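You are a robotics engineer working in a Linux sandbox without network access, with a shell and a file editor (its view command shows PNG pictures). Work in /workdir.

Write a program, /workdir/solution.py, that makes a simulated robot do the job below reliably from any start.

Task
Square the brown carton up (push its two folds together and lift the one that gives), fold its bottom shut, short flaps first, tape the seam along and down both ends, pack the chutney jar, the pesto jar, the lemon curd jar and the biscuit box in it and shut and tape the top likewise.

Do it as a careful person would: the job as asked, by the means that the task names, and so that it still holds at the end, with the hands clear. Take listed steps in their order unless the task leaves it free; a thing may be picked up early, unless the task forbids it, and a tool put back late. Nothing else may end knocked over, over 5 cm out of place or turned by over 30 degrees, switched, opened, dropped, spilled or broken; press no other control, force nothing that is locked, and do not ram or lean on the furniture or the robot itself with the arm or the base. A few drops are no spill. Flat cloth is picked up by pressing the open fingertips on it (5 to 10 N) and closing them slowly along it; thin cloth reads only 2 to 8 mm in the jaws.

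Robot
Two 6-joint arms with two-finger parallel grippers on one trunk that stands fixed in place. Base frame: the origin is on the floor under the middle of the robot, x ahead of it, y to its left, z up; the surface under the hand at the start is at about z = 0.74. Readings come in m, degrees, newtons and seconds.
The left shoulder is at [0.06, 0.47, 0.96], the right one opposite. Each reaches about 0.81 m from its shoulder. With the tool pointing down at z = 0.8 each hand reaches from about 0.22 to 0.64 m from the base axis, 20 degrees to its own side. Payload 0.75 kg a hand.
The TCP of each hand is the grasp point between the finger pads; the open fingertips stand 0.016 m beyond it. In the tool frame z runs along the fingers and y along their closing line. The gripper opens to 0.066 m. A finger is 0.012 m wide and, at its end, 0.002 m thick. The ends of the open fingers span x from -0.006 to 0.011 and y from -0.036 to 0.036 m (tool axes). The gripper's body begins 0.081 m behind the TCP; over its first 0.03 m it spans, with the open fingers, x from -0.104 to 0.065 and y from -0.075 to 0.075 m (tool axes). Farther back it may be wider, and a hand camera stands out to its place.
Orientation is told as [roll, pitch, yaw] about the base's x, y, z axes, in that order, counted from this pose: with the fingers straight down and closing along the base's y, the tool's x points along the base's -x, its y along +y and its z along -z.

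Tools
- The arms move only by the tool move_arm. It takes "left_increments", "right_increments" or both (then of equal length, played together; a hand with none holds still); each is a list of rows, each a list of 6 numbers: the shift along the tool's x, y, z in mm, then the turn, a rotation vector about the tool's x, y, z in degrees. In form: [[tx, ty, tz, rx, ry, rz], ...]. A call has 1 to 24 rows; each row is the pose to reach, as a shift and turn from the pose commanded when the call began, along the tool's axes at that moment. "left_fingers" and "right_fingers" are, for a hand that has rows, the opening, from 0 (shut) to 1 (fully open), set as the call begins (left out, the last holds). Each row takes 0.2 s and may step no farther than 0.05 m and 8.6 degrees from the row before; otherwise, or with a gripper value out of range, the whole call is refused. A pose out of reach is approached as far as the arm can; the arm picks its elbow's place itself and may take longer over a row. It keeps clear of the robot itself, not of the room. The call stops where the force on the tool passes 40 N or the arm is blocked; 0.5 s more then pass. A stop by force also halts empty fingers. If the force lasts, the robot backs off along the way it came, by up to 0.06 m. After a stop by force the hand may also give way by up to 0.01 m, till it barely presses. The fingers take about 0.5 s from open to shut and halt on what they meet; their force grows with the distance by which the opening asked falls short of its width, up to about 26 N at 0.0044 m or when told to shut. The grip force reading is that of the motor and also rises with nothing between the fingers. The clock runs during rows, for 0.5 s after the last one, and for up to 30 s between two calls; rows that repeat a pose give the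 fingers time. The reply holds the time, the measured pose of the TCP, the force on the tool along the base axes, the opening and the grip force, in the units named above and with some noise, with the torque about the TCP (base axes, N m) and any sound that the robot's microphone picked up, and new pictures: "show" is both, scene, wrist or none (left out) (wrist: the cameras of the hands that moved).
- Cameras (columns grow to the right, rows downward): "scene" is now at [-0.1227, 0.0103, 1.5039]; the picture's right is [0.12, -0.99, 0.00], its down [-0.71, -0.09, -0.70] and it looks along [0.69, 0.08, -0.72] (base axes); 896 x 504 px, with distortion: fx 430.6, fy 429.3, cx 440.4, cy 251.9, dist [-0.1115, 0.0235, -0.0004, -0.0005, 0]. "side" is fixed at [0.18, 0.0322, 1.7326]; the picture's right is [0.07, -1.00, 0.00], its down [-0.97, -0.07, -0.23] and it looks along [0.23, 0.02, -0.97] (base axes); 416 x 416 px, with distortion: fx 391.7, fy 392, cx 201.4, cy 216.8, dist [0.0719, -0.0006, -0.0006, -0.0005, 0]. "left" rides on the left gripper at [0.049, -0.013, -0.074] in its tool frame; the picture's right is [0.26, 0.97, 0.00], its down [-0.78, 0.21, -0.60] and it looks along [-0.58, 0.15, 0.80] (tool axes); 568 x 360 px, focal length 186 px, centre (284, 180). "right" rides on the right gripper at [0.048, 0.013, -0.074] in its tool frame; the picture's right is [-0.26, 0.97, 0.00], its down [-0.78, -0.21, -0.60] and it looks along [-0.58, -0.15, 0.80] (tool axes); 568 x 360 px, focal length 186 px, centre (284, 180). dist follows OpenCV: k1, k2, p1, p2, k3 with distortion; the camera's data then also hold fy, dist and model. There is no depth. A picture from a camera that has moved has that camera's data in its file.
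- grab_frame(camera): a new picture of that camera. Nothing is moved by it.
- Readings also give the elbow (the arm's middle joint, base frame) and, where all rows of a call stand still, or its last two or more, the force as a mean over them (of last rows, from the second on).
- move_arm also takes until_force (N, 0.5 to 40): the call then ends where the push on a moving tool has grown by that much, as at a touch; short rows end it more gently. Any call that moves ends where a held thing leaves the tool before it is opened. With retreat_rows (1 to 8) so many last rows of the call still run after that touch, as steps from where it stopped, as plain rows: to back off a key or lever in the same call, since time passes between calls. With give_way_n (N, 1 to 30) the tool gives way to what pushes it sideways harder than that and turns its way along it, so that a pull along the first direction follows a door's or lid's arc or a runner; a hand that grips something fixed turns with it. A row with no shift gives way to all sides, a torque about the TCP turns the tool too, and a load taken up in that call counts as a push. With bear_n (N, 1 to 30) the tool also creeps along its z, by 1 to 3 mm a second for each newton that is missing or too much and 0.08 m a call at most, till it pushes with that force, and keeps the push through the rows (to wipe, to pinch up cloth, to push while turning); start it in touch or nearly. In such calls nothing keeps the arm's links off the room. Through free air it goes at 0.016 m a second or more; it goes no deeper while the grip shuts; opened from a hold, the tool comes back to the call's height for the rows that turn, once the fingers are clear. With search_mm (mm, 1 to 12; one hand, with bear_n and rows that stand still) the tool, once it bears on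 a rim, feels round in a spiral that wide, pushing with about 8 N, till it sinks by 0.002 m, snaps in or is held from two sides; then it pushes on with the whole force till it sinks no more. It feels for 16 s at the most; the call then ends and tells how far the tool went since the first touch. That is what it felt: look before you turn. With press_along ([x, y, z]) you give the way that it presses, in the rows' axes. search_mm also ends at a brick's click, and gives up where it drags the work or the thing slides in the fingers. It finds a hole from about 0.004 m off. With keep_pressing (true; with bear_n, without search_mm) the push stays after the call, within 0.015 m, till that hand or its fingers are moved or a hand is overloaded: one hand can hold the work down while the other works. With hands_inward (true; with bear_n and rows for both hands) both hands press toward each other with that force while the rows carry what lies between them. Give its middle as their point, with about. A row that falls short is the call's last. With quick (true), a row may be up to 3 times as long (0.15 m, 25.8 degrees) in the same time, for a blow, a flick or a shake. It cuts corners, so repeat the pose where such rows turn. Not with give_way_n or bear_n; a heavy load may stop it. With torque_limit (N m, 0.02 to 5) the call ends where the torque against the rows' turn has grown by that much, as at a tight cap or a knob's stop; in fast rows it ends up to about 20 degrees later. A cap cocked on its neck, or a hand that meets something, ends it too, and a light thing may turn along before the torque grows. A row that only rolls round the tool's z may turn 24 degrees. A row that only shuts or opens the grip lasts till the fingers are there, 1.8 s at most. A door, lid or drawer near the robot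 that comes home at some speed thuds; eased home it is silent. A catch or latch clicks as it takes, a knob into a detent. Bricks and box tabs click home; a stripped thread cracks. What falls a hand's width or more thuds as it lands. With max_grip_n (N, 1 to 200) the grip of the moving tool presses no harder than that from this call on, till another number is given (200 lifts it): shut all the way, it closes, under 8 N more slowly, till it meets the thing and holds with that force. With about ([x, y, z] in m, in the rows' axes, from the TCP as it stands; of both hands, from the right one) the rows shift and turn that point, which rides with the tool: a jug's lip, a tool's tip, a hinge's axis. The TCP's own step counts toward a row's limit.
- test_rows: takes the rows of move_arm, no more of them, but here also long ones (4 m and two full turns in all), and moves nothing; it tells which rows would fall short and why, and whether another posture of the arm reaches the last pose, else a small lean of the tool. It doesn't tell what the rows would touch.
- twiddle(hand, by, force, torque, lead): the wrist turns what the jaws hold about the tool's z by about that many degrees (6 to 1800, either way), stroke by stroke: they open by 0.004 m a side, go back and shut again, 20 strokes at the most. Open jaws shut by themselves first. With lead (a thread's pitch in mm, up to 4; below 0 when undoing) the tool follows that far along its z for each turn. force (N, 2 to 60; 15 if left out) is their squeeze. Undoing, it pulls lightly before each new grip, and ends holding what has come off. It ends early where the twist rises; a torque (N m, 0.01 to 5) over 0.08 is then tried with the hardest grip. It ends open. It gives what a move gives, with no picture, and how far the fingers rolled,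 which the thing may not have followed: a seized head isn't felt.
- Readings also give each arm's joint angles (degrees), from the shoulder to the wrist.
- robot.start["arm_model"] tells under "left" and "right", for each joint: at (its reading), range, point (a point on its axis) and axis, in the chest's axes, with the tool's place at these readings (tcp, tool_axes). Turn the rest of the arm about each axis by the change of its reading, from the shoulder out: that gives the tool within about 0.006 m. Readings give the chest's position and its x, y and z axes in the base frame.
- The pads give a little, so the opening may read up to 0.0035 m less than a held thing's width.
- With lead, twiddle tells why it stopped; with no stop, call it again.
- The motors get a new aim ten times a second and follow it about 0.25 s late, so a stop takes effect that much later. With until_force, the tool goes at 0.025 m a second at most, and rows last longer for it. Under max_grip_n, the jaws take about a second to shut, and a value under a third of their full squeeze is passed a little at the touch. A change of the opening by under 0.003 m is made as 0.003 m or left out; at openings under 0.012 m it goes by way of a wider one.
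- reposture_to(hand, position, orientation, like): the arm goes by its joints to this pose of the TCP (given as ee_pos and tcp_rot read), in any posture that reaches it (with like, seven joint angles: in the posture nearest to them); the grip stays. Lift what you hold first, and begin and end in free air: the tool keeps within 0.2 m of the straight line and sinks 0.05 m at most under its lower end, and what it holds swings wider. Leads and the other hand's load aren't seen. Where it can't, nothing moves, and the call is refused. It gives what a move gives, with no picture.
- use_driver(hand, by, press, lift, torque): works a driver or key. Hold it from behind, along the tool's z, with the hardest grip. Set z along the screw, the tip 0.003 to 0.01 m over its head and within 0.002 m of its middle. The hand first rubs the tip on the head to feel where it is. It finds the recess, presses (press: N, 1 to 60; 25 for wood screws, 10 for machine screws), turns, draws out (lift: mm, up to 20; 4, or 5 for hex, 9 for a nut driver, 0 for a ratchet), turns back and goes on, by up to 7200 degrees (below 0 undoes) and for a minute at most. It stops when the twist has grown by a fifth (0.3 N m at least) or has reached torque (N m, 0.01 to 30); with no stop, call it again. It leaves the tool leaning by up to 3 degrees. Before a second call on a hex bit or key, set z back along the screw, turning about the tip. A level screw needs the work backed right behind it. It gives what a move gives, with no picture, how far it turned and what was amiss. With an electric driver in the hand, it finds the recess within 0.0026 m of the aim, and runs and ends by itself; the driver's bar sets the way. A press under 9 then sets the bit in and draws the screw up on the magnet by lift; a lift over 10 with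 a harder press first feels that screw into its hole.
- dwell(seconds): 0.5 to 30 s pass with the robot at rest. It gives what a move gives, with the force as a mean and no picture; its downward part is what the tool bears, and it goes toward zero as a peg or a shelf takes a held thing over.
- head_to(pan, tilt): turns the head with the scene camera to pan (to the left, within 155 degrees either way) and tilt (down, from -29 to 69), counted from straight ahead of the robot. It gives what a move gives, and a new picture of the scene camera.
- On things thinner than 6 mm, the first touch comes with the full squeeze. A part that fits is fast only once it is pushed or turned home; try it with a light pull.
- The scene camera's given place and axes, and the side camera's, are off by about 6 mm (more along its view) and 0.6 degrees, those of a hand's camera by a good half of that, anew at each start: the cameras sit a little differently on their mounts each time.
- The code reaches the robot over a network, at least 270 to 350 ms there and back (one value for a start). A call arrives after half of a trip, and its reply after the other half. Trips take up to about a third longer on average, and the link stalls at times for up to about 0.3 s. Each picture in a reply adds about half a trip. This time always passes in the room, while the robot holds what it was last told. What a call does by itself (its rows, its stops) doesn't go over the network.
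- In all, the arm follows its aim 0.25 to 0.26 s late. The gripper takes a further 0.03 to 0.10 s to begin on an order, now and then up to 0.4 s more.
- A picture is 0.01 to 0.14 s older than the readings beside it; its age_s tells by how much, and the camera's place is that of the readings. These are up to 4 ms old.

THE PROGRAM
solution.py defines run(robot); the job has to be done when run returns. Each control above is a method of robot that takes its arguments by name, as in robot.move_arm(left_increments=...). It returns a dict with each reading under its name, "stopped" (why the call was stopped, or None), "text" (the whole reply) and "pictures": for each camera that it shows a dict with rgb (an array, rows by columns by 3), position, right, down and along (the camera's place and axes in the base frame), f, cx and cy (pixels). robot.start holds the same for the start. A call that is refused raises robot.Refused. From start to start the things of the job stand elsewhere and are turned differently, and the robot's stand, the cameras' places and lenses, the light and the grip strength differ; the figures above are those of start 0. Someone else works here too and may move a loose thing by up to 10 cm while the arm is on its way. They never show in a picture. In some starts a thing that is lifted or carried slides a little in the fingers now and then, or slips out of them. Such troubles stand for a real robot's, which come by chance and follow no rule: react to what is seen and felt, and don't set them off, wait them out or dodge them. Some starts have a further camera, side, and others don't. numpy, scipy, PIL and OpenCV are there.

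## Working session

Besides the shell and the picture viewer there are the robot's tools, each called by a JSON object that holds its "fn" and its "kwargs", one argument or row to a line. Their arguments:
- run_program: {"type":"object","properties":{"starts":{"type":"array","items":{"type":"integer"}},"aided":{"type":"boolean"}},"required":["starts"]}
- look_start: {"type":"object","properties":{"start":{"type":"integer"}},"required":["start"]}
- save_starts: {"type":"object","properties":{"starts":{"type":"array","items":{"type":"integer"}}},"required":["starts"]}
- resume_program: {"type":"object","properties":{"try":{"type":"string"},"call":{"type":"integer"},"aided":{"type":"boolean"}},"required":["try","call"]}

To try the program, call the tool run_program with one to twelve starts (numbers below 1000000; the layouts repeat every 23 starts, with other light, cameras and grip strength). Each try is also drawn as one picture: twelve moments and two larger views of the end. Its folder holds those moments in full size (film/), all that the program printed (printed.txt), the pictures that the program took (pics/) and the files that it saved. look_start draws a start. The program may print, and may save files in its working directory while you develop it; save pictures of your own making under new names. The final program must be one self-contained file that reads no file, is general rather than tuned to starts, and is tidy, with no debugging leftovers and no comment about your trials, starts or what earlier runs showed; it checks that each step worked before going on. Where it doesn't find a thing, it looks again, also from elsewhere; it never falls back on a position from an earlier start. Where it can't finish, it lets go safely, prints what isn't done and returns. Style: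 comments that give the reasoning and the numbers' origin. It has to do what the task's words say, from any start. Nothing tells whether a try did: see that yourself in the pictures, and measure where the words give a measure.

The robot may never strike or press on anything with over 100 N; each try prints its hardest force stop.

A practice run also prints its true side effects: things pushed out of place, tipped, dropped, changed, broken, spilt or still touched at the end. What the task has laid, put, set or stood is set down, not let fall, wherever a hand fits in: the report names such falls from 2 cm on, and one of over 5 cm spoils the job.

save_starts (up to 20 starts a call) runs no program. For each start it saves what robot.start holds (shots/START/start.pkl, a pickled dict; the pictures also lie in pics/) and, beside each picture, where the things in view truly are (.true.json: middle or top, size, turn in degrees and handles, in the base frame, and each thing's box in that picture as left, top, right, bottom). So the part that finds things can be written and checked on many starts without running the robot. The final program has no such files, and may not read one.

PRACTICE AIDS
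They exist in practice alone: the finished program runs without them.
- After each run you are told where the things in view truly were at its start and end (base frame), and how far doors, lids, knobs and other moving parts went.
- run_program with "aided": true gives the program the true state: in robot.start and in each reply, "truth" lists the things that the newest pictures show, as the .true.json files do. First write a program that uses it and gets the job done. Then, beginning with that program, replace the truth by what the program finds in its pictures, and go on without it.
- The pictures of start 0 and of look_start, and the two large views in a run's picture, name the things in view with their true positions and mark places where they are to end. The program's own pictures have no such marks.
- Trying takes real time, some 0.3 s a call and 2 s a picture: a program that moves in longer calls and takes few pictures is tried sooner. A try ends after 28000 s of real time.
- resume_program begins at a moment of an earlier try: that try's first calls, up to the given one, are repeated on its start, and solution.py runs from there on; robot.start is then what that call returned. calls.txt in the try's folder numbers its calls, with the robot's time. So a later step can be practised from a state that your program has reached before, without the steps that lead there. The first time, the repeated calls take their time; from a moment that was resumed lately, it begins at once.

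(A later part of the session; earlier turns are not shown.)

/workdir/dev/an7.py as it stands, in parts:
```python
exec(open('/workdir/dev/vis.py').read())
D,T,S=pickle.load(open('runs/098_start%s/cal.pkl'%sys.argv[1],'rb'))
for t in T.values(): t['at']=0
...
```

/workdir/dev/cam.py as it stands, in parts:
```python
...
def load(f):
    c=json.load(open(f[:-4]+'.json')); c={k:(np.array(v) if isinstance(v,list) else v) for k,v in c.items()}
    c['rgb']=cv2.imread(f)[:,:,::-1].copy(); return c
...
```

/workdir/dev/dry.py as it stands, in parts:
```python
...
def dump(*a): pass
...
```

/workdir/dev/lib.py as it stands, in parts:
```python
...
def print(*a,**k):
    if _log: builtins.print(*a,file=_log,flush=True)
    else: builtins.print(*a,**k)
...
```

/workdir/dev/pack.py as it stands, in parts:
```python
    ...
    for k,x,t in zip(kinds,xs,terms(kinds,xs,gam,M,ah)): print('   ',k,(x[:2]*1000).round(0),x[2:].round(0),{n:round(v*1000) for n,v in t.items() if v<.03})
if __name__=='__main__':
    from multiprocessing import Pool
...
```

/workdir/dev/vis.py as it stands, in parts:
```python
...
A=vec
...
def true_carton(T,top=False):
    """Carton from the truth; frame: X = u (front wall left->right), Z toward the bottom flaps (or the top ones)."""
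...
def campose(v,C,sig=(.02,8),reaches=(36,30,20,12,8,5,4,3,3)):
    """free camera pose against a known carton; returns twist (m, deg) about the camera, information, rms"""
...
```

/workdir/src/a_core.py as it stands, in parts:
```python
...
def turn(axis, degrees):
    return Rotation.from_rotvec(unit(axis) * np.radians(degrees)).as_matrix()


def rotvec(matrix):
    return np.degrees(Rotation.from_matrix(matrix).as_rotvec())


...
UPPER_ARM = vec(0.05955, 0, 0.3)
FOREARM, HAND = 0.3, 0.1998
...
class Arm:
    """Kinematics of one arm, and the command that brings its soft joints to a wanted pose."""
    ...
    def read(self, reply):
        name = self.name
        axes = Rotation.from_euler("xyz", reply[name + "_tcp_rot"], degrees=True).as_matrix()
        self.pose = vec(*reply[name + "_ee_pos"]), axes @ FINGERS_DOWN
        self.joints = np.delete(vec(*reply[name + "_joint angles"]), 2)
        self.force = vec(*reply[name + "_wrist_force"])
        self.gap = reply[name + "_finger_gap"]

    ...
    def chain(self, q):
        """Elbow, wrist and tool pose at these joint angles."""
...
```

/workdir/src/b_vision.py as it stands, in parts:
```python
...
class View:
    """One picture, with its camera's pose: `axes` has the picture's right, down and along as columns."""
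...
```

View /workdir/v/m.png

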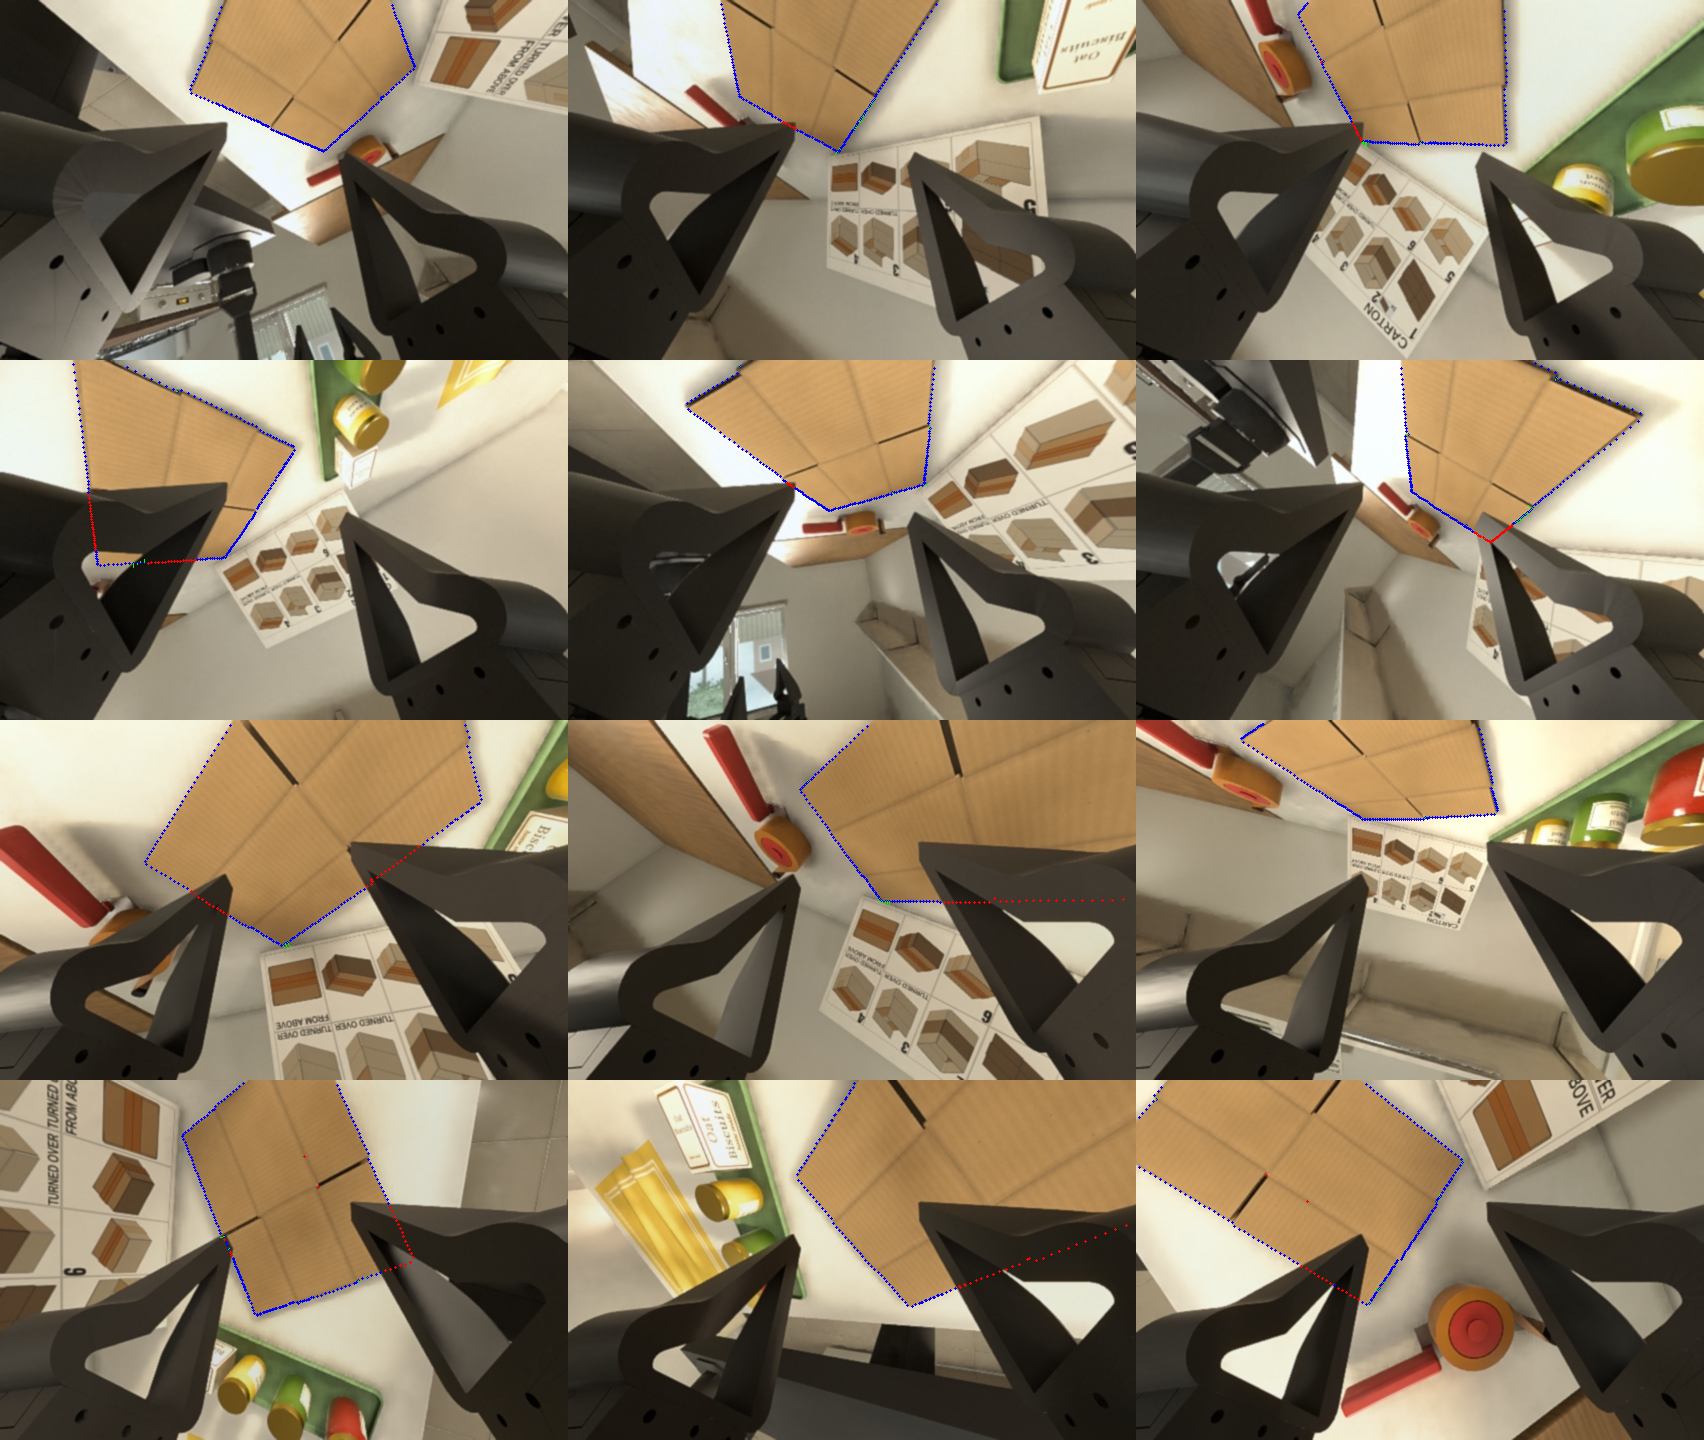

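```bash
cd /workdir && cat > dev/an8.py <<'E'
exec(open('/workdir/dev/vis.py').read())
import os
ARM={n:Arm(n) for n in('left','right')}
def measure(start):
    f='v/cal%s.pkl'%start
    if os.path.exists(f): return pickle.load(open(f,'rb'))
    D,T,S=pickle.load(open('runs/098_start%s/cal.pkl'%start,'rb'))
    for t in T.values(): t['at']=0
    C=true_carton(T); out=[]
    for cam,pic,st in D:
        if cam=='scene': continue
        v=View(pic); x,H,rms,n,o=campose(v,C)
        if o<.08 and n>60: out.append((cam,v.told,v.pose,H,st[cam]))
    pickle.dump((out,C.centre),open(f,'wb')); return out,C.centre
def frames(arm,q):
    """joint axes and points"""
    s=arm.sign; R1=turn(Z,s*q[0]); R2=R1@turn(Y,q[1]); e=arm.shoulder+R2@UPPER_ARM; R3=R2@turn(Y,q[2]-90); w=e+R3[:,0]*FOREARM
    R4=R3@turn(X,s*q[3]); R5=R4@turn(Y,q[4])
    return np.array([Z*s,R1[:,1],R2[:,1],R3[:,0]*s,R4[:,1],R5[:,0]*s]),np.array([arm.shoulder,arm.shoulder,e,w,w,w])
def torques(arm,q):
    ax,pt=frames(arm,q); e,w,(p,Rm)=arm.chain(q)
    ms=[(1,.8,(arm.shoulder+e)/2+(e-arm.shoulder)*.15),(2,.65,e+(w-e)*.55),(4,.8,w+Rm[:,2]*.085),(5,.15,p+Rm@A(-.065,0,-.1))]
    return np.array([sum(ax[j]@np.cross(c-pt[j],-Z*9.81*m) for k,m,c in ms if k>=j) for j in range(6)])
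def jac(arm,q,eye):
    ax,pt=frames(arm,q); return np.vstack([np.cross(ax,eye-pt).T*np.radians(1),ax.T])
def rows(start):
    out,cc=measure(start)
    for cam,told,pose,H,(q,tp,F,gap,gq) in out:
        arm=ARM[cam]; y=np.r_[pose[0]-told[0],rotvec(pose[1]@told[1].T)]; J=jac(arm,q,told[0]); Rm=tp[1]
        Mo=np.zeros((6,6)); Mo[:3,:3]=Rm; Mo[3:,3:]=Rm
        Cc=np.zeros((6,3)); Cc[0,0]=Cc[1,1]=1; Cc[:3,2]=np.cross(Z,told[0]-cc)*np.radians(1); Cc[5,2]=1
        cov=np.linalg.inv(H*4+np.diag(1/np.repeat((.05,10),3)**2))+np.diag(np.repeat((.0003,.05),3)**2)
        yield cam,q,y,J,Mo,Cc,np.linalg.cholesky(np.linalg.inv(cov)).T,torques(arm,q),tp,told
def fit(start,extra,show=True,pri=5):
    Rr=list(rows(start)); ne=len(extra(Rr[0][7],Rr[0][1]).T); n=12+ne; Am=[]; b=[]; raw=[]
    for cam,q,y,J,Mo,Cc,W,tau,tp,told in Rr:
        M=np.zeros((6,2*n+3)); o=n*(cam=='right'); M[:,o:o+6]=J; M[:,o+6:o+12]=Mo; M[:,o+12:o+n]=J@extra(tau,q); M[:,-3:]=Cc
        Am.append(W@M); b.append(W@y); raw.append((M,y,tp[0]-told[0]))
    sig=np.r_[np.tile(np.r_[[4]*6,[.004]*3,[.4]*3,[pri]*ne],2),.001,.001,.4]
    x=np.linalg.lstsq(np.vstack(Am+[np.diag(1/sig)]),np.r_[np.concatenate(b),np.zeros(len(sig))],rcond=None)[0]
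    chi=np.array([np.sum((M@x-y)**2)/6 for M,y in zip(Am,b)]); E=np.array([y-M@x for M,y,_ in raw])
    print(start,'chi2 %.2f'%chi.mean(),'median |res| mm,deg',(np.median(np.abs(E),0)*np.repeat((1000,1),3)).round(2))
    if show:
        for o in(0,n): print('    dq',x[o:o+6].round(2),'mount',x[o+6:o+9]*1000,x[o+9:o+12].round(2),'extra',x[o+12:o+n].round(2))
    return x
if __name__=='__main__':
  np.set_printoptions(precision=2)
  print(torques(ARM['left'],A(50,30,70,30,60,20)))
  for name,ex in (('none',lambda t,q:np.zeros((6,0))),('flex',lambda t,q:np.diag(t)[:,1:]),('lash',lambda t,q:np.diag(np.tanh(t/.03))[:,3:]),('gain',lambda t,q:np.diag(q-A(50,30,70,0,60,0))/57.3)):
    print(name)
    for s in(0,5,14): fit(s,ex)
E
python3 dev/an8.py
```

```text
[ 0.    8.36  4.16 -0.3   0.3   0.05]
none
0 chi2 3.66 median |res| mm,deg [1.4  1.55 0.99 0.26 0.2  0.12]
    dq [-0.66 -0.57  0.71  0.31  0.46 -3.1 ] mount [-5.78  3.11  9.02] [-0.09  0.58 -0.02] extra []
    dq [ 1.16  0.25 -0.14 -1.71 -1.62 -1.67] mount [ 0.01 -1.1  -3.61] [-0.32  0.25 -0.02] extra []
5 chi2 5.25 median |res| mm,deg [1.25 1.28 1.1  0.24 0.23 0.11]
    dq [-1.83 -0.09  0.44  3.69 -0.64 -0.98] mount [ 5.42 -0.26 -1.62] [-0.1   0.12 -0.11] extra []
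    dq [-0.69 -0.44  0.11  2.28 -0.72 -0.06] mount [ 6.19  5.31 -3.02] [ 0.4  -0.09 -0.11] extra []
14 chi2 2.24 median |res| mm,deg [1.03 1.21 1.01 0.15 0.2  0.1 ]
    dq [-0.32 -0.28  0.23  1.91 -1.91  1.67] mount [ 0.5  -1.29 -1.18] [ 0.13 -0.33 -0.05] extra []
    dq [ 0.36  0.11  0.16 -2.03 -1.23 -3.94] mount [-2.49 -2.53  1.05] [ 0.18  0.06 -0.02] extra []
flex
0 chi2 3.46 median |res| mm,deg [1.44 1.61 0.87 0.28 0.24 0.12]
    dq [-0.63 -0.94  0.46  0.32  0.39 -3.02] mount [-5.92  3.44 10.16] [-0.04  0.58  0.02] extra [ 0.01  0.14  0.33  0.1  -0.83]
    dq [ 1.22 -0.02  0.28 -1.68 -1.59 -1.66] mount [-0.03 -0.99 -3.39] [-0.31  0.25 -0.01] extra [ 0.03 -0.11  0.06  0.24  0.52]
5 chi2 4.95 median |res| mm,deg [1.1  1.08 1.06 0.17 0.24 0.12]
    dq [-1.69  0.08 -0.32  3.64 -0.66 -0.89] mount [ 5.37 -0.3  -2.11] [-0.11  0.14 -0.12] extra [-0.    0.16 -0.25 -0.13  0.95]
    dq [-0.74 -1.1  -0.08  2.3  -0.82 -0.12] mount [ 5.99  5.29 -2.89] [ 0.4  -0.07 -0.06] extra [ 0.05  0.16  0.25 -0.14 -0.16]
14 chi2 1.91 median |res| mm,deg [1.22 1.13 1.04 0.17 0.21 0.11]
    dq [-0.3  -0.66 -0.06  1.93 -1.97  1.69] mount [ 0.66 -1.31 -0.8 ] [ 0.12 -0.37 -0.06] extra [ 0.02  0.13  0.1   0.   -1.41]
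    dq [ 0.44 -0.27 -0.06 -2.02 -1.36 -3.91] mount [-2.34 -2.59  0.41] [0.16 0.05 0.  ] extra [ 0.05  0.1  -0.22 -0.28 -1.16]
lash
0 chi2 3.52 median |res| mm,deg [1.36 1.55 0.96 0.26 0.22 0.1 ]
    dq [-0.69 -0.8   0.93  0.34  0.43 -3.1 ] mount [-5.82  3.27  9.85] [-0.07  0.57  0.01] extra [ 0.09  0.01 -0.04]
    dq [ 1.2   0.25 -0.16 -1.71 -1.62 -1.64] mount [-0.07 -1.14 -3.37] [-0.32  0.25 -0.04] extra [-0.01  0.02  0.01]
5 chi2 5.18 median |res| mm,deg [1.22 1.42 0.99 0.23 0.24 0.11]
    dq [-1.81 -0.01  0.35  3.69 -0.61 -0.96] mount [ 5.34 -0.34 -1.82] [-0.11  0.13 -0.11] extra [-0.02  0.    0.08]
    dq [-0.71 -0.49  0.14  2.28 -0.7  -0.11] mount [ 6.15  5.39 -2.88] [ 0.41 -0.08 -0.08] extra [ 0.05  0.01 -0.01]
14 chi2 1.96 median |res| mm,deg [1.08 1.15 0.92 0.14 0.18 0.1 ]
    dq [-0.36 -0.33  0.3   1.9  -1.93  1.65] mount [ 0.61 -1.31 -1.12] [ 0.13 -0.34 -0.05] extra [ 0.    0.01 -0.03]
    dq [ 0.38  0.24  0.09 -2.03 -1.29 -3.97] mount [-2.39 -2.67  0.64] [ 0.15  0.06 -0.01] extra [-0.14 -0.05 -0.02]
gain
0 chi2 3.32 median |res| mm,deg [1.41 1.6  0.94 0.26 0.23 0.11]
    dq [-0.57 -0.7   0.99  0.34  0.24 -3.06] mount [-6.03  3.4   8.54] [-0.05  0.64 -0.03] extra [-0.47 -0.46 -0.43 -0.12 -0.28  0.06]
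    dq [ 1.15  0.2   0.09 -1.68 -1.75 -1.68] mount [-0.02 -0.97 -4.37] [-0.3   0.28 -0.02] extra [-0.15  0.05 -0.14 -0.03 -0.01  0.  ]
5 chi2 4.36 median |res| mm,deg [1.23 1.14 0.82 0.17 0.26 0.11]
    dq [-1.48  0.42  0.1   3.65 -0.85 -0.86] mount [ 5.68  0.   -4.16] [-0.14  0.15 -0.09] extra [-0.61 -0.64 -0.44  0.21 -0.22  0.03]
    dq [-0.79 -1.07  0.66  2.3  -0.38 -0.08] mount [ 5.99  5.23 -0.53] [ 0.39 -0.08 -0.06] extra [ 0.51  0.19 -0.25 -0.34 -0.32  0.01]
14 chi2 1.75 median |res| mm,deg [1.06 1.1  0.88 0.15 0.2  0.11]
    dq [-0.34 -0.13  0.2   1.93 -2.07  1.62] mount [ 0.5  -1.15 -2.5 ] [ 0.13 -0.33 -0.05] extra [-0.44 -0.08 -0.18  0.01 -0.24  0.01]
    dq [ 0.31  0.23  0.27 -2.02 -1.48 -3.95] mount [-2.47 -2.58 -0.37] [0.18 0.04 0.01] extra [-0.2  -0.06 -0.18  0.2   0.12 -0.02]
```

```bash
cd /workdir && ls && ls src dev && wc -l src/*
```

```text
L
__pycache__
dev
mk.sh
pics
runs
shots
solution.py
src
start0
v
dev:
an1.py
an2.py
an3.py
an4.py
an5.py
an6.py
an7.py
an8.py
cal.py
cam.py
dry.py
e1.py
e10.py
e11.py
e12.py
e13.py
e14.py
e15.py
e2.py
e3.py
e4.py
e5.py
e6.py
e7.py
e8.py
e9.py
gun0.py
hooks.py
lay.py
lib.py
mont.py
p1.py
p1r.py
p2.py
p3.py
p4.py
pack.py
q1.py
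q2.py
q3.py
q4.py
q5.py
q6.py
q7.py
q8.py
q9.py
r1.py
r2.py
r3.py
r4.py
r5.py
r6.py
r7.py
r8.py
s1.py
t.py
vis.py
zone.py

src:
a_core.py
b_vision.py
c_square.py
d_flaps.py
  299 src/a_core.py
  174 src/b_vision.py
  161 src/c_square.py
   42 src/d_flaps.py
  676 total
```

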